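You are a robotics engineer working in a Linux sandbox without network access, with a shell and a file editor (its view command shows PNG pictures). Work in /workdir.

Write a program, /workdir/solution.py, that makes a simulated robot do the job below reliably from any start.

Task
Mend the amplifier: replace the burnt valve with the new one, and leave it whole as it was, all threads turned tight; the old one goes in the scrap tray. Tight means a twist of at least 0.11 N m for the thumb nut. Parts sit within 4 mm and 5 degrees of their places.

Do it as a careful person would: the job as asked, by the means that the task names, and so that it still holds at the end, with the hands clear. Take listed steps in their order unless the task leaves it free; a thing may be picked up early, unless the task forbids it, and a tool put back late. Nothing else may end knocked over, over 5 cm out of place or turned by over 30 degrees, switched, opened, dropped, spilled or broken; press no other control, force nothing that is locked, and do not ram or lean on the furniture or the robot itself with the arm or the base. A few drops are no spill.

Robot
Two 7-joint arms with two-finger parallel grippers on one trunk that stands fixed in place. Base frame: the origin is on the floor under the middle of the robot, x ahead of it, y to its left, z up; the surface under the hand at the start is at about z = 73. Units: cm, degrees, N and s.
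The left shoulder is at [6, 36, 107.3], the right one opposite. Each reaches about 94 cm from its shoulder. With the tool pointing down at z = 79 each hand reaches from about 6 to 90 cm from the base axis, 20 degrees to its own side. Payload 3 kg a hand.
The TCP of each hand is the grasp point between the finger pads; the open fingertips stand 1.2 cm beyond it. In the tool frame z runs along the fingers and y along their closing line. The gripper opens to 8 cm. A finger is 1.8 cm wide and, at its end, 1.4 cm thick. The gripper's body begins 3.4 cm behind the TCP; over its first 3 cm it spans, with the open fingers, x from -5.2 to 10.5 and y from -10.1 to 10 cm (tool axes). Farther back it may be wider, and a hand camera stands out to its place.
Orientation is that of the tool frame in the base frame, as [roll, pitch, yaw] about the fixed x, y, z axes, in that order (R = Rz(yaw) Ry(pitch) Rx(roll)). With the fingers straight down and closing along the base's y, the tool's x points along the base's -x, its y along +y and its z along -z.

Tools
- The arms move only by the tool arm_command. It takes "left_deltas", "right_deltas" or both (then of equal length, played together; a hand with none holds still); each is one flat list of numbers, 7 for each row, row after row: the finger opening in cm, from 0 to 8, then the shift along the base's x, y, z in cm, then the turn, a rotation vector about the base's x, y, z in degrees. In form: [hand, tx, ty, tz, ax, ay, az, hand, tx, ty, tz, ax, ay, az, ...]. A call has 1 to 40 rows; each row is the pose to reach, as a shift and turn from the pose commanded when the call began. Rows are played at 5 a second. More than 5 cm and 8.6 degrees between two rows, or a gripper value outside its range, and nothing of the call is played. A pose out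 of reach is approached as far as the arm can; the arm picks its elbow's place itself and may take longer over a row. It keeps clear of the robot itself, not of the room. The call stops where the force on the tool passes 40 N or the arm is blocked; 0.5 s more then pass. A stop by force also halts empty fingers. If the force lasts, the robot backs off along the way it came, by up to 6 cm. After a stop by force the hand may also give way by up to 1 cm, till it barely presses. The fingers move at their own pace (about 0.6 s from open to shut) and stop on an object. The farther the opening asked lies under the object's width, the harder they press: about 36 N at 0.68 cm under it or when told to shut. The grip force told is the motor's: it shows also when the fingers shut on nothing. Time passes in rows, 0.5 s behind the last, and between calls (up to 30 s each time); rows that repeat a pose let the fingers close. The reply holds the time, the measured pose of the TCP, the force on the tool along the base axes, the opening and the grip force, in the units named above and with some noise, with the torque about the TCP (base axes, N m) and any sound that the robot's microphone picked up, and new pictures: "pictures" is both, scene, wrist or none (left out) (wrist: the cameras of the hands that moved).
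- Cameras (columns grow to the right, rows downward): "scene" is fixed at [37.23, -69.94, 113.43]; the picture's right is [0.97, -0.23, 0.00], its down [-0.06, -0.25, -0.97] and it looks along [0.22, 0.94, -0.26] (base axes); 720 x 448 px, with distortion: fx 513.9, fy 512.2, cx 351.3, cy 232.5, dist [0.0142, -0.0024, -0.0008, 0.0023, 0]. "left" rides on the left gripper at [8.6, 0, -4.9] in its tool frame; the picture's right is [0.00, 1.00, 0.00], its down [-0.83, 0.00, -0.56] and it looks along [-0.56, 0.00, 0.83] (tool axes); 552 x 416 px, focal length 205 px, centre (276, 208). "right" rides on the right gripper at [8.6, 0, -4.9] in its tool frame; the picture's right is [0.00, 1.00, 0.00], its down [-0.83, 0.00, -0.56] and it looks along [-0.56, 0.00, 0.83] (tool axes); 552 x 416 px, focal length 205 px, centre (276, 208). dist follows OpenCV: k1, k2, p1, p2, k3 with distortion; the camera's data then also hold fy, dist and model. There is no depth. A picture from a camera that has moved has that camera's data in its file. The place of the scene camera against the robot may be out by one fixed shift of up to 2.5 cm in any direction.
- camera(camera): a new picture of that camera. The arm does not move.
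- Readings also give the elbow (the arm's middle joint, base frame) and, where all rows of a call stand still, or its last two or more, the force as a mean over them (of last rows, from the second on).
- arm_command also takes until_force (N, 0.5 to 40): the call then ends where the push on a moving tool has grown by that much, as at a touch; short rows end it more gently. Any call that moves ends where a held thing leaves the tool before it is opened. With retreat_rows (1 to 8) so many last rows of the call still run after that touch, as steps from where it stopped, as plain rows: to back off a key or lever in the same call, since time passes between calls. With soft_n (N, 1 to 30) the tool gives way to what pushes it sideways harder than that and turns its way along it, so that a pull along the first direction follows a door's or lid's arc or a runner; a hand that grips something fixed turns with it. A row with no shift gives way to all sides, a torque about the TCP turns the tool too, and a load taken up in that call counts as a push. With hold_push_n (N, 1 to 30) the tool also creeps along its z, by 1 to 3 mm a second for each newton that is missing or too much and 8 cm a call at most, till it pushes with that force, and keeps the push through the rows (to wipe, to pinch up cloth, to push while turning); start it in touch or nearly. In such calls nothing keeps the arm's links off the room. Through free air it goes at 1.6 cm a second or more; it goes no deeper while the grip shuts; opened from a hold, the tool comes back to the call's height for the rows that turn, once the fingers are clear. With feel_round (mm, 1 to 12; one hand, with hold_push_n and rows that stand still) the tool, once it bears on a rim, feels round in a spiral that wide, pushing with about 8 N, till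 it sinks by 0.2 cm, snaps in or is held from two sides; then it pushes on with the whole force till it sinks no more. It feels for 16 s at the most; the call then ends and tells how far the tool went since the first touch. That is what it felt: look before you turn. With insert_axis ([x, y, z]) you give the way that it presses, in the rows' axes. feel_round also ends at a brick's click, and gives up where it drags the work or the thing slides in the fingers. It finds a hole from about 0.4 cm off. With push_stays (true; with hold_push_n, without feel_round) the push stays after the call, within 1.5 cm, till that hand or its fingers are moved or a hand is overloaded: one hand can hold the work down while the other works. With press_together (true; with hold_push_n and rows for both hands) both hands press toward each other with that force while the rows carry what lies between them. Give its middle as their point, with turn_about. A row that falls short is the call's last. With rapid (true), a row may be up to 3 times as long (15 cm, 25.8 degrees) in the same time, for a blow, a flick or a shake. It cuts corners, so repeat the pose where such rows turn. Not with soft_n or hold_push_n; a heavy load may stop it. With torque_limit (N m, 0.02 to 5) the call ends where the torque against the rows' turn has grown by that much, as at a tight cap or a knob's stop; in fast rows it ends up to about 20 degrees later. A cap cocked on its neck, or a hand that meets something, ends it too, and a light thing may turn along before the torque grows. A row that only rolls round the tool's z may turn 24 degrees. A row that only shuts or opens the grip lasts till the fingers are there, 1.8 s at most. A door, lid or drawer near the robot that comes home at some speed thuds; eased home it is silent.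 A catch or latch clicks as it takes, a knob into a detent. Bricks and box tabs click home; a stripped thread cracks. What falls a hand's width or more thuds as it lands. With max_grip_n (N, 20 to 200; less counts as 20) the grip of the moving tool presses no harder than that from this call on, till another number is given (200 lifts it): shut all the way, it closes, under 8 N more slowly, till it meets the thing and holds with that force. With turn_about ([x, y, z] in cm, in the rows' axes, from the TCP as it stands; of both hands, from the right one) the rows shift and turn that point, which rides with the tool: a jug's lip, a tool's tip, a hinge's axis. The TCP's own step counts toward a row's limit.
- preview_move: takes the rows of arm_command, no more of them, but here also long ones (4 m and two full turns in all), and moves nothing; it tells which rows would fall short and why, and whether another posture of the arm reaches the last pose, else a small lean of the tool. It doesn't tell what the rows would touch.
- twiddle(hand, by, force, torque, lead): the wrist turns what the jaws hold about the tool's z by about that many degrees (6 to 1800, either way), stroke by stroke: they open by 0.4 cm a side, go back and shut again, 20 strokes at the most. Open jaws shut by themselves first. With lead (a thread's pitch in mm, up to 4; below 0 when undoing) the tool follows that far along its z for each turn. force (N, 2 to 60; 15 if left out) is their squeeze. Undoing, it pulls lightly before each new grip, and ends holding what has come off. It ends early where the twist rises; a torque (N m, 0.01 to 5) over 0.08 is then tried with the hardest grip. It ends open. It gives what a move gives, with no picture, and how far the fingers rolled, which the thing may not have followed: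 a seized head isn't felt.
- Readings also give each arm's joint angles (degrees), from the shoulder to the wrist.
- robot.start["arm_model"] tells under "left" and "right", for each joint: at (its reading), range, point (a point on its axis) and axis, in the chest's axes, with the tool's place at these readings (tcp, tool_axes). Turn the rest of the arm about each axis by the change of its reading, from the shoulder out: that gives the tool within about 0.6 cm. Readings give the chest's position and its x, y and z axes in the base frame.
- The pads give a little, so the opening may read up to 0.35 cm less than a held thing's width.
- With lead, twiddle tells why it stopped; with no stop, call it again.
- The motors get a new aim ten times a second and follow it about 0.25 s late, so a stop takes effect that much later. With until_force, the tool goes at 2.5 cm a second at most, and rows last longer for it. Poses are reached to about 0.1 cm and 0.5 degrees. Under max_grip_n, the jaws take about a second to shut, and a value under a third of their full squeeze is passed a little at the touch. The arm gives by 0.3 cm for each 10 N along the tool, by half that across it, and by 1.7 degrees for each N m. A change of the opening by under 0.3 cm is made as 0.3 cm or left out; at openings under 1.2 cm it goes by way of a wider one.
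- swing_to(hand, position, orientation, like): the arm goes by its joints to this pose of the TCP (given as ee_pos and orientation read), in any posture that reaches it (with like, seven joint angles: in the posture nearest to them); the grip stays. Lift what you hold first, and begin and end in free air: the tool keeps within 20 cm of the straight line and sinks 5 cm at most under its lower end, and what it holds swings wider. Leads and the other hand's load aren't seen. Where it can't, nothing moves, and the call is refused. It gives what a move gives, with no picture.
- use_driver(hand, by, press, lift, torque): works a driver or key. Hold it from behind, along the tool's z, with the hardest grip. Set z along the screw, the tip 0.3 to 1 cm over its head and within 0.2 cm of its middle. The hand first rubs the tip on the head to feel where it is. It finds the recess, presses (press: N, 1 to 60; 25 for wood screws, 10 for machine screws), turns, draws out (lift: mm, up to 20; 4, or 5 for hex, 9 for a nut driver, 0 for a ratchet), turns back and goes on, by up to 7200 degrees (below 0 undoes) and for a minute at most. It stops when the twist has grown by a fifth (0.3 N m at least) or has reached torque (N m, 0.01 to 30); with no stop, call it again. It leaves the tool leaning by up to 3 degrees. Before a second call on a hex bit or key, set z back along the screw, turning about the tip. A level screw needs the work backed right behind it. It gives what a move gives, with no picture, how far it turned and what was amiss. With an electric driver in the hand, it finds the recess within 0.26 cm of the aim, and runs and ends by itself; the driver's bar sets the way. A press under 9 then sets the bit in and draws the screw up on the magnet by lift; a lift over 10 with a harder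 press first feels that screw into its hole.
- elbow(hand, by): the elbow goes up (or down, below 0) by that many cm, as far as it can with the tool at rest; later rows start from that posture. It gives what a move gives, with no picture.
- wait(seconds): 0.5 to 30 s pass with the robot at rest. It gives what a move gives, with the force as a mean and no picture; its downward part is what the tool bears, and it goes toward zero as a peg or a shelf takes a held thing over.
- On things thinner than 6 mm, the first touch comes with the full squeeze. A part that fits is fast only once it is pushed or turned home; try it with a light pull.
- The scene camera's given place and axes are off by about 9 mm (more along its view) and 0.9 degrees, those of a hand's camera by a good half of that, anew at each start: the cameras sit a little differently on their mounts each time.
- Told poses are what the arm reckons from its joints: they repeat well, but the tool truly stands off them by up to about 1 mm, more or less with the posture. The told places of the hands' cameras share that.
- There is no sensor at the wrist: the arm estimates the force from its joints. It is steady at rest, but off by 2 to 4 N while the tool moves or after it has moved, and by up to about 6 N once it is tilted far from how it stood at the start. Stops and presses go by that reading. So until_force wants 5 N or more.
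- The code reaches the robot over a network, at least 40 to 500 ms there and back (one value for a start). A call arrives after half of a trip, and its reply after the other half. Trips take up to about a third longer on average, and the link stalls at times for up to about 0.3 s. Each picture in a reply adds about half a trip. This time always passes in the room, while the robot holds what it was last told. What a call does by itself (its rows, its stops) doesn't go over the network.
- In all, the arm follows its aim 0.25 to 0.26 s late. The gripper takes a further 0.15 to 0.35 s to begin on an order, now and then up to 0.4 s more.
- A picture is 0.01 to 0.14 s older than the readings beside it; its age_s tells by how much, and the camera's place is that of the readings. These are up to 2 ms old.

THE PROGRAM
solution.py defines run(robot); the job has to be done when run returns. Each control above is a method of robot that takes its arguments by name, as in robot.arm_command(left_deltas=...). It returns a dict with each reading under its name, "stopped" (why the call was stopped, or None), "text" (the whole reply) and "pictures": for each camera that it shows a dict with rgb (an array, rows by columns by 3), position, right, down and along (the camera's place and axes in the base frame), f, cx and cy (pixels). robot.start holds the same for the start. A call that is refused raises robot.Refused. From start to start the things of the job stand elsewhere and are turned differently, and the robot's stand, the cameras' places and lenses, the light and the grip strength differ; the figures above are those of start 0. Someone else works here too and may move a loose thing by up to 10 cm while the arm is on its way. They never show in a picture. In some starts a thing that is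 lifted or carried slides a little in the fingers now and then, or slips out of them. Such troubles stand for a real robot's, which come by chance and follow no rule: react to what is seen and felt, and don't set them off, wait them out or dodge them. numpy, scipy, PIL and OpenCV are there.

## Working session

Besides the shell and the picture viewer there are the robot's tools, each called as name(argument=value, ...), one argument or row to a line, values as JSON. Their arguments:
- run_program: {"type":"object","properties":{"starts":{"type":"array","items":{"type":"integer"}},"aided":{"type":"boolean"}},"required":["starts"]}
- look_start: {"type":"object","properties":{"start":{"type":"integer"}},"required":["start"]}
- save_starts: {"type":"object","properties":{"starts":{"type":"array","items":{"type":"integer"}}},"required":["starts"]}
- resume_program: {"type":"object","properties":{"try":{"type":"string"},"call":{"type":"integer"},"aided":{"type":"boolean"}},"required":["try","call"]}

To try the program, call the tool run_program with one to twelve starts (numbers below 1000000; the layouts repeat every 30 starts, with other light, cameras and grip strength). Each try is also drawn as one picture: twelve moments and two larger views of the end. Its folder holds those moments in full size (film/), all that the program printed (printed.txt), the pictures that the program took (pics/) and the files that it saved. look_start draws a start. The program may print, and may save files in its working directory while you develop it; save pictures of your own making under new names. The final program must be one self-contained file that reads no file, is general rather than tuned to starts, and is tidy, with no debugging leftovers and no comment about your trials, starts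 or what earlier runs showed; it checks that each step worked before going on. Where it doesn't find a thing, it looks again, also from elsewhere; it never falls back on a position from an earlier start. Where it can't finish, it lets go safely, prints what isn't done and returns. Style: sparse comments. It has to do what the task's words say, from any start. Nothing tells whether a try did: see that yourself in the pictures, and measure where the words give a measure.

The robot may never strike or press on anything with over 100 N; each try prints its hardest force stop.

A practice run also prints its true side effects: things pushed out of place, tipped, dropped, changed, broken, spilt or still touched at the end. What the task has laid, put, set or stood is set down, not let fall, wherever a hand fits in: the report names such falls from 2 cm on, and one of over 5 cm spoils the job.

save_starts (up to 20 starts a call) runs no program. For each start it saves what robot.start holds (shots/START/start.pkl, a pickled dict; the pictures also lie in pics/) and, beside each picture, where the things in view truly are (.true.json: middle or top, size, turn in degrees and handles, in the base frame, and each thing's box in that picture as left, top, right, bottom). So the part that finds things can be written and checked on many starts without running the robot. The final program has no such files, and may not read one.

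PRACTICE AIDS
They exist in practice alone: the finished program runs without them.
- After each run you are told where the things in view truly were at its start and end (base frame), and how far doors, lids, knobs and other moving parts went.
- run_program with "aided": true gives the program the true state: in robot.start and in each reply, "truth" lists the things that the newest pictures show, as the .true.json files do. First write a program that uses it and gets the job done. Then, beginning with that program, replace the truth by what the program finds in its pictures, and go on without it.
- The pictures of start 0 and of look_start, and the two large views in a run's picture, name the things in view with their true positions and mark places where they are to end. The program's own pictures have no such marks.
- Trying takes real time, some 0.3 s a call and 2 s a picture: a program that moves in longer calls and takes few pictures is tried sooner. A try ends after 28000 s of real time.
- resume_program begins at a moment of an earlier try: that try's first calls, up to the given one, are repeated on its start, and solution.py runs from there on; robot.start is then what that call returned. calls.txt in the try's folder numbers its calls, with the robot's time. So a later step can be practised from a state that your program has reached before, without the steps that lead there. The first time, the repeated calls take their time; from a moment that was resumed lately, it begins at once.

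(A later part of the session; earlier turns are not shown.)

```bash
cd /workdir && cat src/core.py src/room.py src/see.py
```

```text
"""Replace the amplifier's burnt valve: strip it, swap the valve, rebuild it. Lengths in cm, angles in degrees."""
from collections import namedtuple
from itertools import product
from operator import attrgetter

import cv2
import numpy as np
from numpy.linalg import inv, norm
from scipy.optimize import least_squares
from scipy.spatial.transform import Rotation

BENCH, CHASSIS, PLATE, ABOVE = 73.0, 79.3, 88.9, 96.0
X, Y, UP = np.eye(3)


class Setback(Exception):
    """A step went wrong and may be tried again."""


# Geometry

def spin(axis, degrees):
    return Rotation.from_rotvec(np.radians(degrees) * np.asarray(axis, float)).as_matrix()


def upright(yaw):
    """Fingers down; at yaw 0 they close along y and the camera is on the robot's side."""
    return spin(UP, yaw) @ np.diag([-1.0, 1.0, -1.0])


def heading(v):
    return float(np.degrees(np.arctan2(v[1], v[0])))


def wrap(angle, period=360):
    return (angle + period / 2) % period - period / 2


def level(point, z):
    return np.array([point[0], point[1], z], float)


def apart(a, b):
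    return float(np.hypot(a[0] - b[0], a[1] - b[1]))


def frame(pos, rot=np.eye(3)):
    pose = np.eye(4)
    pose[:3, :3], pose[:3, 3] = rot, pos
    return pose


def split(pose):
    return pose[:3, 3], pose[:3, :3]


def carry(pose, points):
    return points @ pose[:3, :3].T + pose[:3, 3]


def differ(a, b, cm, degrees):
    shift, turn = split(inv(a) @ b)
    return norm(shift) > cm or Rotation.from_matrix(turn).magnitude() > np.radians(degrees)


def grid(xs, ys, zs):
    return np.stack(np.meshgrid(xs, ys, zs, indexing="ij"), -1).reshape(-1, 3).astype(float)


def circle(radius, *heights, n=24):
    a = np.linspace(0, 2 * np.pi, n, endpoint=False)
    return np.vstack([np.column_stack([radius * np.cos(a), radius * np.sin(a), np.full(n, z)]) for z in heights])


def corners(hx, hy, *heights):
    return grid((-hx, hx), (-hy, hy), heights)


def border(hx, hy, z):
    along = np.linspace(-0.8, 0.8, 4)
    return np.vstack([grid(hx * along, (-hy, hy), [z]), grid((-hx, hx), hy * along, [z])])


def slab(xs, ys, z):
    return grid(*(np.linspace(lo, hi, int((hi - lo) / 0.7) + 2) for lo, hi in (xs, ys)), [z])


def around(centres, *points):
    return (centres[:, None] + np.vstack(points)).reshape(-1, 3)


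class Place:
    """A position and yaw on the bench."""

    def __init__(self, xy, yaw=0.0):
        self.xy, self.yaw = np.array(xy[:2], float), float(yaw)

    @classmethod
    def of(cls, pose):
        return cls(pose[:2, 3], heading(pose[:, 0]))

    def pose(self, z=0.0):
        return frame(level(self.xy, z), spin(UP, self.yaw))

    def at(self, dx=0.0, dy=0.0, z=0.0):
        return carry(self.pose(), np.array([dx, dy, z]))

    def local(self, points):
        return carry(inv(self.pose()), points)


# Room for the hand

HAND = np.vstack([slab((-3.1, 3.1), (-10.2, 10.2), -3.4), slab((-3.1, 3.1), (-10.2, 10.2), -9.0),
                  slab((-5.2, -3.1), (-2, 2), -4.5), slab((3.1, 11), (-1.6, 1.6), -4.2),
                  *(slab((-5.5, 5.5), (-5.5, 5.5), z)[::3] for z in (-12, -18, -24))])


def hand(opening):
    finger = np.vstack([slab((-0.9, 0.9), (opening / 2, opening / 2 + thick), z)
                        for z, thick in ((1.2, 1.4), (-0.8, 1.5), (-1.8, 2.0), (-2.8, 2.5))])
    return np.vstack([HAND, finger, finger * [1, -1, 1]])


def clearance(obstacles, points):
    if points[:, 2].min() < BENCH:
        return -1.0
    return min((obstacle.distance(points).min() for obstacle in obstacles), default=np.inf)


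class Block:
    """An upright box that stands on the bench."""

    def __init__(self, place, xs, ys, top):
        self.place, self.top = place, top
        self.mid, self.half = np.mean([xs, ys], 1), np.ptp([xs, ys], axis=1) / 2

    def distance(self, points):
        p = self.place.local(points)
        out = np.column_stack([np.abs(p[:, :2] - self.mid) - self.half, p[:, 2] - self.top])
        return norm(np.maximum(out, 0), axis=1) + np.minimum(out.max(1), 0)


class Clutter:
    """All that a view does not show as bare bench: surely in the way up to LOW, and perhaps up to TOP."""
    CELL, CELLS, LOW, TOP, MARGIN = 0.15, 400, BENCH + 1.9, BENCH + 3.3, 0.0

    def __init__(self, view, but=(), where=None):
        bare = np.float32(view.classes["bench"])
        for piece in but:
            hull = np.int32(cv2.convexHull(np.float32(view.project(piece))).round())
            cv2.fillConvexPoly(bare, hull, 1)
            cv2.polylines(bare, [hull], True, 1, 5)
        span = self.CELL * (np.arange(self.CELLS) - self.CELLS / 2)
        cells = level(view.origin, BENCH) + grid(span, span, [0])
        free = (view.sample(bare, view.project(cells)) > 0.5) | (~where(cells) if where else False)
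        free = cv2.morphologyEx(np.uint8(free).reshape(self.CELLS, -1), cv2.MORPH_CLOSE, np.ones((3, 3), np.uint8))
        self.corner = cells[0, :2]
        self.room = cv2.distanceTransform(free, cv2.DIST_L2, 5) * self.CELL

    def distance(self, points):
        i, j = np.clip(((points[:, :2] - self.corner) / self.CELL).round().astype(int), 0, self.CELLS - 1).T
        gap = np.hypot(self.room[i, j], np.maximum(points[:, 2] - self.TOP, 0))
        return np.where(points[:, 2] > self.LOW, np.maximum(gap, 0.2), gap - self.MARGIN)


class TallClutter(Clutter):
    LOW, TOP, MARGIN = 95.0, 95.0, 0.6


# Pictures

def ramp(value, low, high):
    return np.clip((value - low) / (high - low), 0, 1)


def camera_axes(picture):
    return np.array([picture[name] for name in ("right", "down", "along")], float)


class View:
    """A hand camera's picture, balanced on the bench's colour and sorted into colour classes."""

    def __init__(self, picture, tcp, mount):
        self.picture, self.tcp = picture, tcp
        self.remount(mount)
        rgb = cv2.GaussianBlur(picture["rgb"].astype(np.float32), (0, 0), 0.6)
        hue, sat, _ = cv2.split(cv2.cvtColor(rgb, cv2.COLOR_RGB2HSV))
        green = (hue > 95) & (hue < 190) & (sat > 0.11) & (sat < 0.45)
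        if green.mean() > 0.05:
            rgb *= np.float32([104, 132, 116]) / np.median(rgb[green], 0)
        self.rgb = rgb
        hue, sat, val = cv2.split(cv2.cvtColor(rgb, cv2.COLOR_RGB2HSV))

        def hues(low, high, soft):
            return ramp(np.abs(wrap(hue - (low + high) / 2)), (high - low) / 2 + soft, (high - low) / 2)

        warm, chroma = (rgb[..., 0] + 4) / (rgb[..., 1] + 4), sat * val
        grey = ramp(rgb[..., 1] - rgb[..., 0], 0.13 * val + 3, 0.07 * val + 2) * ramp(sat, 0.4, 0.25)
        glare = hues(25, 60, 8) * ramp(sat, 0.08, 0.16) * ramp(val, 190, 220)
        self.classes = {
            "bench": (hues(115 - 33 * ramp(val, 100, 70), 170, 12) * ramp(sat, 0.09, 0.14)
                      * ramp(chroma, 8, 14) * ramp(chroma, 56, 46)),
            "brass": np.maximum(glare, hues(40, 60, 5) * ramp(sat, 0.28, 0.42) * ramp(val, 45, 100)),
            "olive": np.maximum(glare, hues(37, 68, 8) * ramp(sat, 0.2, 0.55) * ramp(val, 20, 50)),
            "orange": hues(18, 34, 5) * ramp(sat, 0.55, 0.65) * ramp(val, 60, 90),
            "red": hues(-8, 12, 6) * ramp(sat, 0.45, 0.6) * ramp(val, 70, 110),
            "blue": hues(200, 230, 10) * ramp(sat, 0.25, 0.35),
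            "brown": ramp(warm, 0.95, 1.08) * ramp(val, 130, 95) * ramp(chroma, 55, 40),
            "dark": ramp(val, 115, 85) * np.maximum(grey, ramp(val, 45, 30)),
            "grey": grey * ramp(val, 45, 70),
            "light": grey * ramp(val, 90, 130),
        }
        self.classes["other"] = 1 - self.classes["bench"]
        self.classes["black"] = np.maximum(self.classes["dark"], self.classes["brown"])
        self.limits = np.array(rgb.shape[1::-1]) - 1

    def remount(self, mount):
        """Place the camera by its mounting: its lever from the TCP and the error of its axes."""
        axes = camera_axes(self.picture)
        self.origin = self.tcp + mount[:3] @ axes
        self.axes = Rotation.from_rotvec(mount[3:], degrees=True).as_matrix() @ axes

    def project(self, points):
        q = (points - self.origin) @ self.axes.T
        centre = self.picture["cx"] - 0.5, self.picture["cy"] - 0.5
        return q[..., :2] / np.maximum(q[..., 2:], 0.5) * self.picture["f"] + centre

    def inside(self, pixels, margin=2):
        return ((pixels >= margin) & (pixels <= self.limits - margin)).all(-1)

    def cut_off(self, points):
        """Disregard the picture from these points down."""
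        self.limits[1] = self.project(points)[:, 1].min()
        return self

    def in_line(self, centres, points, radius):
        """Which of the centres lie in a line of sight with one of the points."""
        rays = (centres - self.origin) / norm(centres - self.origin, axis=1, keepdims=True)
        misses = [norm(np.cross(rays, point - self.origin), axis=1) for point in points]
        return np.min(misses + [np.full(len(rays), np.inf)], 0) < radius

    def sample(self, image, pixels):
        flat = pixels.reshape(-1, 2).astype(np.float32)
        rows = np.resize(flat, (len(flat) // 1024 + 1, 1024, 2))
        out = cv2.remap(np.float32(image), rows, None, cv2.INTER_LINEAR)
        return out.reshape(-1, *image.shape[2:])[:len(flat)].reshape(pixels.shape[:-1] + image.shape[2:])

    def shows(self, name, points):
        return self.sample(self.classes[name], self.project(points))


def likeness(view, marks, centres, yaw):
    """How well the marks (class, weight, points) of a thing match the view, at most 1, for each centre."""
    total = sum(weight * view.shows(name, centres[:, None] + points @ spin(UP, yaw).T).mean(1)
                for name, weight, points in marks)
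    return total / sum(weight for _, weight, _ in marks if weight > 0)


def search(view, marks, centre, radius, step, yaws, allowed=None):
    """The best matching place around a centre, and its likeness."""
    centre, turn = np.array(centre, float), abs(yaws[1] - yaws[0]) if len(yaws) > 1 else 0
    for _ in range(3):
        spread = step * np.arange(-np.ceil(radius / step), np.ceil(radius / step) + 1)
        centres = centre + grid(spread, spread, [0])
        if allowed:
            centres, allowed = centres[allowed(centres)], None
            if not len(centres):
                return Place(centre), 0.0
        scores = np.array([likeness(view, marks, centres, yaw) for yaw in yaws])
        i, j = np.unravel_index(scores.argmax(), scores.shape)
        centre, yaw = centres[j], yaws[i]
        radius, step, turn = step, step / 2.5, turn / 2.5
        yaws = yaw + turn * np.arange(-2, 3) if turn else [yaw]
    return Place(centre, yaw), float(scores.max())


def outline(view, pieces):
    """Samples along the pieces' outlines: the piece, two point numbers and a share between them."""
    samples, first = [], 0
    for k, piece in enumerate(pieces):
        pixels = view.project(piece)
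        hull = cv2.convexHull(np.float32(pixels), returnPoints=False)[:, 0]
        for a, b in zip(hull, np.roll(hull, -1)):
            n = int(min(norm(pixels[b] - pixels[a]), 400) / 4) + 1
            samples += [(k, first + a, first + b, (j + 0.5) / n) for j in range(n)]
        first += len(piece)
    samples = np.array(samples)
    return (*samples[:, :3].astype(int).T, samples[:, 3:])


def colour_edges(view, pixels, colours):
    """Where along each row of pixels its colour class ends, and how clearly."""
    profile = np.zeros(pixels.shape[:2])
    for colour in set(colours) - {""}:
        profile[colours == colour] = view.sample(view.classes[colour], pixels[colours == colour])
    inner = np.cumsum(profile - 0.5, 1)
    best = inner.argmax(1)
    peak = inner.max(1)
    return best, ramp(np.minimum(peak, peak - inner[:, -1]), 1, 5)


def sharp_edges(view, pixels):
    """Where along each row of pixels the picture changes most, and how clearly."""
    profile = view.sample(view.rgb, pixels)
    change = norm(profile[:, :-12] - profile[:, 12:], axis=2)
    best = change.argmax(1)
    return best + 6, ramp(change.max(1), 6, 25) * (best > 0) * (best < change.shape[1] - 1)


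def fit(view, shape, start, leeway, colours=(), sharp=True):
    """Adjust the numbers of shape(numbers) till its outlines lie on edges; also gives the share that does."""
    numbers = start = np.array(start, float)
    scale = view.picture["f"] / norm(np.vstack(shape(start)).mean(0) - view.origin)
    stages = [(2 + cm * scale, True) for cm in (0.8, 0.6, 0.4) if colours] + [(px, False) for px in (2.75, 2.25) if sharp]
    for reach, by_colour in stages:
        piece, a, b, share = outline(view, shape(numbers))
        pixels = view.project(np.vstack(shape(numbers)))
        side = pixels[b] - pixels[a]
        spots = pixels[a] + share * side
        normals = side[:, ::-1] * [1, -1] / (norm(side, axis=1, keepdims=True) + 1e-9)
        offsets = np.arange(-reach, reach + 0.01, 0.125)
        across = spots[:, None] + offsets[:, None] * normals[:, None]
        best, clear = colour_edges(view, across, np.array(colours)[piece]) if by_colour else sharp_edges(view, across)
        seen = view.inside(spots, reach)
        edges, weight = spots + offsets[best, None] * normals, clear * seen

        def misses(trial):
            pixels = view.project(np.vstack(shape(trial)))
            off = ((pixels[a] + share * (pixels[b] - pixels[a]) - edges) * normals).sum(1)
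            return np.concatenate([weight * off, 0.3 * (trial - start) / leeway])

        solved = least_squares(misses, numbers, loss="soft_l1" if by_colour else "cauchy", f_scale=reach / 5, x_scale=leeway)
        numbers = solved.x
    return numbers, float((weight * (np.abs(solved.fun[:len(a)]) < 0.4 * reach)).sum() / max(seen.sum(), 8))


class Patch:
    """The part of a view that shows a small brass thing, to be compared with drawings of it."""
    SIZE = 48

    def __init__(self, view, centre):
        pixels = view.project(centre + np.vstack([circle(1.45, 0), circle(1.0, -1, 1)]))
        self.view, self.corner, self.scale = view, pixels.min(0), self.SIZE / np.ptp(pixels, axis=0)
        pixels = self.corner + grid(range(self.SIZE), range(self.SIZE), [0])[:, 1::-1] / self.scale
        metal, light = view.sample(view.classes["olive"], pixels), np.log(view.sample(view.rgb.max(2), pixels) + 8)
        light = np.clip(light - np.median(light[metal >= min(0.5, metal.max())]), -1.2, 0.5)
        self.features = np.array([metal, 1.3 * light * view.sample(view.classes["other"], pixels)])
        self.features -= self.features.mean(1, keepdims=True)

    def agreement(self, faces):
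        """The share of the patch's variation that is explained by giving each visible face one colour."""
        drawing = np.zeros((self.SIZE, self.SIZE), np.uint8)
        for k in np.argsort([0.001 * k - norm(face.mean(0) - self.view.origin) for k, face in enumerate(faces)]):
            hull = cv2.convexHull(np.float32((self.view.project(faces[k]) - self.corner) * self.scale))
            cv2.fillConvexPoly(drawing, np.int32(16 * hull), int(k) + 1, shift=4)
        sums = np.array([np.bincount(drawing.ravel(), feature) for feature in self.features])
        return (sums ** 2 / np.maximum(np.bincount(drawing.ravel()), 1)).sum() / ((self.features ** 2).sum() + 1e-9)
```

```bash
cd /workdir && cat src/things.py src/arm.py
```

```text
# The things of the job

STUDS = corners(2.8, 8.8, 0)
SOCKETS = (-4.6, 1.2)
CHASSIS_MARKS = [("blue", 0.5, grid((-4, -1, 2, 5), (-11.6, 11.6), [CHASSIS])),
                 ("bench", -0.6, grid((-5, 0, 5), (-11, 0, 11), [CHASSIS]))]
CAGED_AMP = CHASSIS_MARKS + [("dark", 0.7, grid((-3, -2, 2, 3), (-6, -3, 0, 3, 6), [PLATE]))]
WHOLE_AMP = CAGED_AMP + [("brass", 1, around(STUDS, circle(0.5, 90.2, n=5)))]
OPEN_AMP = CHASSIS_MARKS + [("blue", 0.5, grid((-4.8, -3.8), np.linspace(-11, 11, 8), [CHASSIS])),
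                            ("blue", -0.5, grid((-4, -1, 2, 5), (-13.6, 13.6), [CHASSIS])),
                            ("blue", -0.3, grid([-6.8], np.linspace(-11, 11, 8), [CHASSIS]))]
VALVE_CAP = np.vstack([circle(radius, 0) for radius in (0.3, 0.6, 0.9)])
LYING = spin(Y, 90)

SHARE = attrgetter("share")
Grasp = namedtuple("Grasp", "pose opening width cost handy turn askew", defaults=(0.0, False, np.eye(3), 0.0))


def stud_marks(nuts, caged):
    """The marks of the four studs, each with its nut or bare."""
    inner, outer = [], []
    for nut in nuts:
        stud = level(nut.seat, 0)
        if nut.fitted:
            inner.append(stud + circle(0.8, 89.5, 90.2, n=12))
            outer.append(stud + circle(1.25, 89.5, 90.2, n=12))
        else:
            inner.append(stud + circle(0.18, 88.9, 89.35, 89.8, n=8))
            outer.append(stud + np.vstack([circle(0.42, 89.4, 89.9, n=8), circle(0.15, 90.15, n=8)]))
        if not caged:
            inner.append(stud + circle(0.3, 83, 85, 87, 88.4, n=8))
            outer.append(stud + circle(0.65, 83, 85, 87, 88.4, n=8))
    return [("olive", 1, np.vstack(inner)), ("olive", -0.5, np.vstack(outer))]


def tray_walls(place):
    return ([Block(place, (-6.25, 6.25), (side * 3.95, side * 4.25), 76.2) for side in (1, -1)]
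            + [Block(place, (side * 5.95, side * 6.25), (-4.25, 4.25), 76.2) for side in (1, -1)])


def nut_pixel(view, top):
    """Where the view shows the middle of a nut's top that is expected near this point, or None."""
    if not view.inside(view.project(top), 15):
        return None
    place, alike = search(view, NUT.marks, top - 0.425 * UP, 2.4, 0.2, [0])
    found, share = fit(view, lambda n: [level(n, top[2]) + circle(n[2], 0)], [*place.xy, 1.0], np.array([0.5, 0.5, 0.1]))
    return view.project(level(found, top[2])) if alike > 0.5 and share > 0.75 else None


class Look(namedtuple("Look", "height marks pieces grasps colours tilt period step sharp least slack",
                      defaults=(None, (), np.eye(3), 180, 0.8, True, (0.6, 0.4), None))):
    """How a thing looks in one way of resting, with its origin `height` above the support."""

    def pose(self, place, floor):
        return place.pose(floor + self.height) @ frame(0, self.tilt)

    def outlines(self, pose):
        return [carry(pose, piece) for piece in self.pieces]

    def refine(self, view, place, floor):
        numbers, share = fit(view, lambda n: self.outlines(self.pose(Place(n, n[2]), floor)), [*place.xy, place.yaw],
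                             np.array([0.5, 0.5, 4.0]), self.colours, self.sharp)
        return Sighting(self, Place(numbers, numbers[2] if self.period else 0), floor, share)

    def spot(self, view, centre, radius, floor=BENCH, allowed=None, yaws=None):
        """A sighting within a radius of a centre, or None."""
        yaws, refused = np.arange(0, self.period or 1, 10.0) if yaws is None else yaws, []

        def open_to(centres):
            ok = allowed(centres) if allowed else np.ones(len(centres), bool)
            for xy in refused:
                ok &= norm(centres[:, :2] - xy, axis=1) > 2
            return ok

        for _ in range(3):
            place, alike = search(view, self.marks, level(centre, floor + self.height), radius, self.step, yaws, open_to)
            if alike < self.least[0]:
                break
            seen = self.refine(view, place, floor) if self.pieces else Sighting(self, place, floor, alike)
            if seen.share > self.least[1] and apart(seen.place.xy, place.xy) < 2:
                return seen
            refused.append(place.xy)
        return None

    def held(self, view, pose):
        """The pose of the thing near the one expected between the fingers, or None."""
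        def shifted(n):
            return start @ frame(n[:3], Rotation.from_rotvec(n[3:], degrees=True).as_matrix())

        best, most = None, 0.45
        for dx, dz, tilt in sorted(product((0, -0.3, 0.3, -0.6, 0.6), (0, -0.3, -0.6, 0.3), (0, -12, 12)), key=norm):
            start = frame(dz * UP) @ pose @ frame(dx * X, spin(Y, tilt))
            numbers, share = fit(view, lambda n: self.outlines(shifted(n)), np.zeros(6),
                                 np.array([0.5, 0.1, 0.5, 1, 5, 1]), self.colours)
            if share > most:
                best, most = shifted(numbers), share
            if most > 0.72:
                break
        return best


class CageLook(Look):
    def held(self, view, pose):
        """The held cage's pose, from where the foot of its handle stands out from the dark plate."""
        way = np.sign((view.origin - pose[:3, 3]) @ pose[:3, 0])
        xs = np.arange(6.5, 1.0, -0.02)
        line = view.sample(view.rgb.mean(2), view.project(carry(pose, grid(way * xs, (-0.15, 0, 0.15), [0]))))
        line = line.reshape(len(xs), -1).mean(1)
        rise = line[6:] - line[:-6]
        first = np.argmax(rise > 0.4 * rise.max())
        foot = xs[3 + first + rise[first:first + 8].argmax()]
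        return pose @ frame(way * (foot - 3.95) * X) if rise.max() > 20 else None


class Sighting(namedtuple("Sighting", "look place floor share")):
    @property
    def pose(self):
        return self.look.pose(self.place, self.floor)

    @property
    def pos(self):
        return self.pose[:3, 3]

    def again(self, view):
        """The same thing as another view shows it, or None if it has gone from here."""
        look, here = self.look, self.place.pose(self.pos[2])
        marks = [(name, weight, points[view.inside(view.project(carry(here, points)))])
                 for name, weight, points in look.marks]
        place, alike = search(view, [mark for mark in marks if len(mark[2])] or look.marks, self.pos, 0.8, look.step,
                              self.place.yaw + np.array([-5, 0, 5] if look.period and look.pieces else [0]))
        if alike < look.least[0]:
            return None
        if not look.pieces:
            return self if apart(place.xy, self.pos) < 0.8 else None
        fits = (look.refine(view, start, self.floor) for start in (place, self.place))
        return max((seen for seen in fits if seen.share > 0.75 * look.least[1]
                    and not differ(seen.pose, self.pose, 1.0, 15)), key=SHARE, default=None)

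    def hand_pose(self, grasp):
        return self.place.pose(self.floor) @ grasp.pose


def triangulate(views, rough):
    """A nut's sighting in the first view, moved along its line of sight if the other views show it there."""
    origin, floors = views[0].origin, np.append(np.arange(BENCH, PLATE + 1, 0.1), rough.floor)
    centres = origin + np.outer((floors + rough.look.height - origin[2]) / (rough.pos - origin)[2], rough.pos - origin)
    scores = np.mean([likeness(view, rough.look.marks, centres, 0) for view in views[1:]], 0)
    if scores[-1] > scores.max() - 0.25:
        return rough
    best = scores > scores.max() - 0.1
    floor = np.median(floors[best])
    floor = next((known for known in (BENCH, CHASSIS, PLATE) if abs(floor - known) < 0.7), floor)
    return Sighting(rough.look, Place(centres[np.abs(floors - floor).argmin()]), floor, scores.max())


def resting_nut(views, rough):
    """The way of resting and the place that explain a nut's views best."""
    patches = [Patch(view, rough.pos) for view in views]

    def sighting(look, n):
        pose = look.pose(Place(n, n[2]), rough.floor)
        faces = [carry(pose, face) for face in NUT_FACES]
        return Sighting(look, Place(n, n[2]), rough.floor, np.mean([patch.agreement(faces) for patch in patches]))

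    def climb(look, yaw):
        ways = np.diag([1, 1, 70.0])[:3 if look.period else 2]
        best = sighting(look, [*rough.place.xy, yaw])
        for step in np.repeat((0.2, 0.1, 0.05), 3):
            here = np.array([*best.place.xy, best.place.yaw])
            best = max(best, *(sighting(look, here + step * way) for way in (*ways, *-ways)), key=SHARE)
        return best

    return max((climb(look, yaw) for look in RESTING_NUTS for yaw in range(0, look.period or 1, 45)), key=SHARE)


def pinch(height, yaw, flip, lean):
    """The hand, leaning about its closing line, with a small thing at this height well between its pads."""
    inward = spin(Y, lean) @ [-0.7, 0, 0.7] if lean else UP
    corner = spin(Y, lean) @ [0.9 * bool(lean), 0, -1.2]
    pos = height * UP - inward * (height - 0.12) / inward[2] - corner
    return frame(0, spin(UP, yaw)) @ frame(pos, spin(Y, lean) @ upright(flip))


def rescue_grasps(height):
    """Pinches from any side that get a nut out of a corner or from far away."""
    return [Grasp(pinch(height, yaw, flip, lean), 3.0, 1.3, 0.7 + 0.004 * lean, askew=0.7)
            for yaw, flip, lean in product(range(0, 360, 30), (0, 180), (0, 25, 48)) if lean or not flip]


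def nut_grasps():
    return [Grasp(frame(1.42 * UP, upright(yaw)), 3.0, 1.88, handy=True) for yaw in range(0, 360, 15)] + rescue_grasps(0.875)


def tipping_grasps(height, turn, yaws=(0,)):
    """Leaning pinches from which the wrist turns a nut's top upward."""
    return [Grasp(pinch(height, yaw, flip, share * turn), 3.0, 1.88, turn=spin(spin(UP, yaw) @ Y, -turn))
            for yaw, (flip, share) in product(yaws, ((0, 0.66), (180, 0.34)))] + rescue_grasps(height)


def bar_grasps(z, opening, width):
    return [Grasp(frame([dx, 0, z], upright(flip)), opening, width, 0.3 * bool(dx or flip), not (dx or flip))
            for dx, flip in product((0, -2, 2), (0, 180))]


def valve_grasps():
    """The grasp by the base, then skewed, leaning and fingertip grasps for tight corners."""
    grasps = []
    for along, flip, skew, (roll, back) in product((-2.1, -1, 0, 1, 2, 3), (0, 180), sorted(range(-40, 41, 10), key=abs),
                                                   ((0, 0), (-12, 0.7), (12, 0.7), (0, 1.58))):
        handy = not grasps
        rot = spin(UP, skew) @ spin(X, roll) @ upright(flip)
        askew = (3.3 + 1.8 * abs(np.sin(np.radians(skew)))) / np.cos(np.radians(skew)) - 3.3
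        cost = 0.3 * (not handy) + 0.004 * abs(skew) + 0.02 * abs(along) + 0.3 * back ** 2
        pose = frame([along, 0, 1.55] - back * rot[:, 2], rot)
        grasps.append(Grasp(pose, 4.3 + askew, 2.7 if back > 1 else 3.05, cost, handy, askew=askew))
    return grasps


NUT_BODY = np.vstack([circle(0.98, -0.425, 0.425), circle(0.58, -0.875)])
NUT_FACES = [circle(0.98, -0.425, 0.425), circle(0.55, -0.875, -0.425), circle(0.98, 0.425), circle(0.98, -0.425),
             circle(0.55, -0.875), circle(0.25, 0.425), circle(0.25, -0.875)]
NUT = Look(0.875, [("brass", 1, circle(0.62, 0.425, n=8)), ("brass", -0.6, circle(1.25, 0.425, n=12)),
                   ("brass", -0.15, circle(0, 0.425, n=1))],
           [NUT_BODY, circle(0.24, 0.425), circle(0.98, 0.425)], nut_grasps(),
           period=0, step=0.3, least=(0.4, 0.5), slack=(0.35, 7))
ANY_NUT = Look(0.8, [("olive", 1, circle(0.55, 0, n=10)), ("olive", -0.7, circle(1.6, 0, n=12))], [],
               period=0, step=0.3, least=(0.55, 0))
RESTING_NUTS = [NUT, ANY_NUT._replace(height=0.425, tilt=spin(Y, 180), grasps=tipping_grasps(0.425, 73, range(0, 360, 30))),
                ANY_NUT._replace(height=1.0, tilt=spin(Y, 53), period=360, grasps=tipping_grasps(1.0, 53)),
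                ANY_NUT._replace(height=0.98, tilt=spin(Y, 90), period=360, grasps=tipping_grasps(0.98, 70))]

CAGE = CageLook(9.7, [("dark", 1, grid(np.linspace(-9.5, 9.5, 8), (-3.5, -1.8, 1.8, 3.5), [0])),
                      ("dark", -0.5, border(10.6, 4.6, 0)), ("light", 0.2, grid((-3, -1.5, 0, 1.5, 3), [0], [2.9]))],
                [corners(10, 4, 0)], bar_grasps(12.2, 4.0, 0.92), ("dark",), least=(0.55, 0.35), slack=(0.25, 1.5))
DAMPER = Look(1.5, [("red", 1, grid(np.linspace(-4.6, 4.6, 6), (-1.6, 0, 1.6), [0])),
                    ("red", -0.7, border(5.6, 2.6, 0))],
              [corners(5, 2, 0, -1.5)], bar_grasps(1.4, 5.5, 3.94), ("red",), least=(0.7, 0.5), slack=(0.2, 2))
TRAY = Look(3.2, [("orange", 1, np.vstack([border(5.8, 3.8, 0), border(5.2, 3.2, 0)])),
                  ("orange", -0.5, border(6.9, 4.9, 0))],
            [np.vstack([corners(6.25, 3.6, 0, -3.1), corners(5.6, 4.25, 0, -3.1)])],
            colours=("orange",), least=(0.4, 0.45))

BESIDE_VALVE = np.vstack([grid((-2.5, -1, 0.5, 2, 3.5), (-2.3, 2.3), [0]), grid((-5.6, 5.6), (-1, 0, 1), [0])])
VALVE = Look(1.55, [("brown", 1, grid((-2.8, -2.1, -1.4), (-1, 0, 1), [0])),
                    ("grey", 1, grid((0.3, 1.2, 2.1, 3), (-0.7, 0, 0.7), [0])), ("bench", 0.7, BESIDE_VALVE)],
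             [circle(1.53, -3.2, -1.0), np.vstack([circle(1.17, -1.0, 3.4), circle(0.6, 4.2)])], valve_grasps(),
             ("brown", "other"), LYING, 360, sharp=False, least=(0.7, 0.36))
BURNT = Look(1.55, [("black", 1, grid((-2.8, -1.6, -0.4, 0.8, 2), (-1, 0, 1), [0])),
                    ("light", 0.7, grid((3.5, 3.9), (-0.6, 0, 0.6), [0])), ("bench", 1, BESIDE_VALVE)],
             [np.vstack([circle(1.53, -3.2, -1.0), circle(1.42, 2.8)]),
              np.vstack([circle(1.42, 3.2), circle(1.0, 4.3)])],
             VALVE.grasps, ("black", "light"), LYING, 360, sharp=False, least=(0.76, 0.56))
STANDING_VALVE = Look(4.4, [], [], [Grasp(frame(6.65 * UP, upright(0)), 4.4, 2.9)])

CAGE_BODY = np.vstack([border(10, 4, -9.7), corners(10, 4, 0, -9.7), grid((-6, -2, 2, 6), [0], [-9.7])])
DAMPER_BODY = np.vstack([border(5, 2, -1.5), corners(5, 2, 0, -1.5)])
VALVE_BODY = np.vstack([circle(1.55, -3.2, -1.0, n=12), circle(1.45, 1.2, 3.5, n=12), circle(0.9, -4.4, 4.4, n=6)])


class Part:
    """A movable thing: the arm that fits it, its seat on the amplifier (x, y, yaw, floor), and where it is."""

    def __init__(self, name, look, body, arm, seat=None, parking=None, yaws=(0, 45, -45, 90, -90, 135, -135, 180), sure=0):
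        self.name, self.look, self.body, self.arm = name, look, body, arm
        self.seat, self.parking, self.yaws, self.sure = seat, parking, yaws, sure
        self.fitted, self.yaw = seat is not None, seat[2] if seat else 0.0
        self.near, self.berth, self.tried = None, None, []

    def spot(self, view, centre, radius, floor=BENCH, allowed=None):
        seen = self.look.spot(view, centre, radius, floor, allowed)
        if seen and self.look.period == 180:
            seen.place.yaw = self.yaw + wrap(seen.place.yaw - self.yaw, 180)
        return seen


class Load:
    """A part in the fingers: its pose in the tool's frame, and the attitude to lay it down in."""

    def __init__(self, part, look, grasp=None):
        self.part, self.look, self.grasp = part, look, grasp or look.grasps[0]
        self.pose = inv(self.grasp.pose) @ look.pose(Place([0, 0]), 0)
        self.attitude = self.grasp.turn @ look.tilt

    def hand_for(self, pose):
        return split(pose @ inv(self.pose))

    def laid_at(self, place):
        """The part's pose when it is laid on the bench at this place."""
        return place.pose(BENCH - (self.part.body @ self.attitude[2]).min()) @ frame(0, self.attitude)


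# The arms

class Arm:
    def __init__(self, robot, side):
        self.robot, self.side = robot, side
        self.sign = 1 if side == "left" else -1
        self.shoulder = np.array([6, 36 * self.sign])
        self.amp, self.load, self.sounds = None, None, ""
        picture = self.read(robot.start, anew=True)["pictures"][side]
        self.opening = min(self.gap, 8.0)
        self.mount = np.concatenate([camera_axes(picture) @ (picture["position"] - self.pos), np.zeros(3)])

    def read(self, reply, anew=False):
        self.pos = np.array(reply[self.side + "_ee_pos"], float)
        self.rot = Rotation.from_euler("xyz", reply[self.side + "_orientation"], degrees=True).as_matrix()
        self.gap, self.roll = reply[self.side + "_finger_gap"], reply[self.side + "_joint angles"][6]
        self.sounds += "".join(line for line in reply["text"].splitlines() if line.startswith("heard"))
        if anew:
            self.aim, self.aim_rot = self.pos, self.rot
        return reply

    @property
    def pose(self):
        return frame(self.pos, self.rot)

    def bearing(self, pos):
        return heading(pos[:2] - self.shoulder)

    def facing(self, pos, roll):
        """The upright hand whose last joint stands at about this angle."""
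        return upright(self.bearing(pos) + self.sign * roll)

    def strain(self, pos, rot):
        """How awkward a pose is: about 1 where the arm no longer reaches it."""
        roll = wrap(self.sign * (heading(rot[:, 1]) - 90 - self.bearing(pos)) + 45) - 45
        reach = apart(pos - 20 * rot[:, 2], self.shoulder)
        return (0.1 * max(0, roll - 100, -170 - roll) + 0.001 * abs(roll + 30)
                + 0.2 * max(0, reach - 76) + 0.02 * max(0, 42 - reach) + 0.1 * max(0, -self.sign * self.bearing(pos) - 56))

    def ranked(self, grasps, pose_of, obstacles, tried=()):
        """The grasps in order of their ease and of the room they leave; those tried in vain come later."""
        def cost(grasp):
            pose = pose_of(grasp)
            room = clearance(obstacles, carry(pose, hand(grasp.opening)))
            failures = sum(not differ(pose, other, 0.9, 15) for other in tried)
            return grasp.cost + self.strain(*split(pose)) + 1.5 * (room < 0.1) - min(room, 0.7) + 0.6 * failures
        return sorted(grasps, key=cost)

    def deltas(self, poses):
        rows = []
        for opening, pos, rot in poses:
            turn = Rotation.from_matrix(rot @ self.aim_rot.T).as_rotvec(degrees=True)
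            rows += [float(x) for x in (opening, *(pos - self.aim), *turn)]
        return {self.side + "_deltas": rows}

    def reaches(self, pos, rot):
        rows = self.path(level(pos, ABOVE), rot, 4.0)[::-2][::-1] + [(self.opening, pos, rot)]
        return "every row is in reach" in self.robot.preview_move(**self.deltas(rows))["text"]

    def play(self, poses, **options):
        reply = self.robot.arm_command(**self.deltas(poses), pictures="none", **options)
        self.opening, self.aim, self.aim_rot = poses[-1]
        self.read(reply, anew=bool(reply["stopped"]) or "hold_push_n" in options)
        if self.load and (self.gap < self.load.grasp.width - 0.6 or "left the" in (reply["stopped"] or "")):
            part, self.load = self.load.part, None
            part.near = self.pos
            raise Setback(f"the {part.name} slipped out of the fingers")
        return reply

    def path(self, pos, rot, step):
        """Rows to a pose, rolling the way that keeps the wrist within its range."""
        rel = self.aim_rot.T @ rot
        quat = Rotation.from_matrix(rel).as_quat()
        roll = np.degrees(2 * np.arctan2(quat[2], quat[3]))
        wrist = self.roll - self.sign * (self.bearing(pos) - self.bearing(self.pos))
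        roll = min(roll + 360.0 * np.arange(-2, 3), key=lambda r: abs(wrist - self.sign * r + 45) + 0.1 * abs(r))
        swing = Rotation.from_matrix(rel @ spin(UP, -roll)).as_rotvec()
        shift, tilt = pos - self.aim, np.degrees(norm(swing))
        per_row = 20 if tilt < 0.01 and norm(shift) < 0.001 else 8
        n = max(1, int(np.ceil(max(norm(shift) / step, np.hypot(tilt, roll) / per_row))))
        return [(self.opening, self.aim + shift * t,
                 self.aim_rot @ Rotation.from_rotvec(swing * t).as_matrix() @ spin(UP, roll * t))
                for t in np.arange(1, n + 1) / n]

    def move(self, pos, rot=None, step=None, **options):
        """Go straight to a pose; tells whether something stopped it."""
        step = step or (2.5 if self.load else 4.0)
        rows = self.path(np.array(pos, float), self.aim_rot if rot is None else rot, step)
        rows.append(rows[-1])
        return any(self.play(rows[k:k + 40], **options)["stopped"] for k in range(0, len(rows), 40))

    def go(self, pos, rot=None, step=None):
        """A move through free air, which has to arrive."""
        rot = self.aim_rot if rot is None else rot
        for slack in ((0.4, 1.6), (0.8, 4)):
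            if self.move(pos, rot, step):
                break
            if not differ(self.pose, frame(pos, rot), *slack):
                return
            self.aim, self.aim_rot = self.pos, self.rot
        raise Setback(f"the {self.side} hand did not get where it was sent")

    def body(self):
        """Points on the hand and its load, in the tool's frame."""
        return np.vstack([hand(self.gap)] + ([carry(self.load.pose, self.load.part.body)] if self.load else []))

    def rise(self, *rots):
        """Up till the hand and its load clear everything on the bench, also in these attitudes."""
        z = max(ABOVE, *(92.5 - (self.body() @ rot[2]).min() for rot in (self.aim_rot, *rots)))
        if self.aim[2] < z - 0.2:
            self.go(level(self.aim, z), step=2.0 if self.load else 3.0)
        return z

    def travel(self, pos, rot, opening=None):
        over = max(self.rise(rot), pos[2])
        if opening and not self.load:
            self.opening = opening
        self.go(level(pos, over), rot)
        if pos[2] < over:
            self.go(pos)

    def hover(self, place, z=97):
        """Bring the camera over a place, as far as the arm reaches."""
        out = level(place + 5 * X, 0) - level(self.shoulder, 0)
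        self.travel(level(self.shoulder, z) + out * np.clip(norm(out), 40, 75) / norm(out), upright(0), 8.0)

    def trim(self):
        """Take out the sideways error that a move has left."""
        error = level(self.aim - self.pos, 0)
        if norm(error) > 0.05:
            self.go(self.aim + error)

    def touch(self, z, force=7.0, step=0.25):
        """Sink to z or to the first touch; gives the height of the touch, or None."""
        return self.pos[2] if self.move(level(self.aim, z), step=step, until_force=force) else None

    def reach(self, shift):
        goal = self.aim + shift
        if self.move(goal, step=0.45, until_force=7) and (goal - self.pos) @ shift > 0.25 * norm(shift):
            raise Setback("the fingers met something on their way in")

    def reach_down(self, z):
        self.reach((z - self.aim[2]) * UP)

    def grip(self, load):
        self.play([(max(0.0, load.grasp.width - 1.3), self.aim, self.aim_rot)] * 3)
        if not -0.3 < self.gap - load.grasp.width < 0.3 + load.grasp.askew:
            self.release(load.grasp.opening)
            raise Setback(f"the fingers did not get hold of the {load.part.name}")
        self.load = load

    def release(self, opening):
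        self.load = None
        self.play([(opening, self.aim, self.aim_rot)] * 2)

    def peel_off(self):
        """Let go of a standing valve with a little twist, since its glass may cling to a pad."""
        self.release(4.3)
        self.play([(4.3, self.aim, self.aim_rot @ spin(UP, roll)) for roll in (6, 12, 12, 0, -12, -12, 0, 0)])

    def strokes(self, count, way, axis):
        """Turn a nut off (way 1) or on (way -1) in wide wrist strokes that follow its thread."""
        rolls = np.linspace(-130, 100, 11)[::way * self.sign]
        heights = np.clip(self.aim[2] + way * 0.051 * np.linspace(0, count, 10 * count + 1), 90.3, 90.82)
        for k in range(count):
            zs = heights[10 * k:10 * k + 11]
            rows = [(1.1 if way > 0 else 1.45, level(axis, z), self.facing(axis, q)) for z, q in zip(zs, rolls)]
            rows.append(rows[-1])
            if k < count - 1:
                rows += [(2.8, level(axis, zs[-1]), self.facing(axis, q)) for q in (*rolls[::-1], rolls[0])]
            if self.play(rows)["stopped"]:
                raise Setback("the hand was stopped while turning a nut")

    def stroke_start(self, way, axis):
        return self.facing(axis, -130 if way * self.sign > 0 else 100)

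    def look(self):
        return View(self.robot.camera(camera=self.side)["pictures"][self.side], self.pos, self.mount)

    def rest(self):
        pos = np.array([45, 46.0 * self.sign, 108])
        if norm(self.aim - pos) < 1:
            return
        try:
            self.travel(pos, upright(0), 8.0)
        except Setback:
            self.read(self.robot.swing_to(hand=self.side, position=list(pos), orientation=[180, 0, 180],
                                          like=[10, 0, 0, 110, 0, 70, 10]), anew=True)
```

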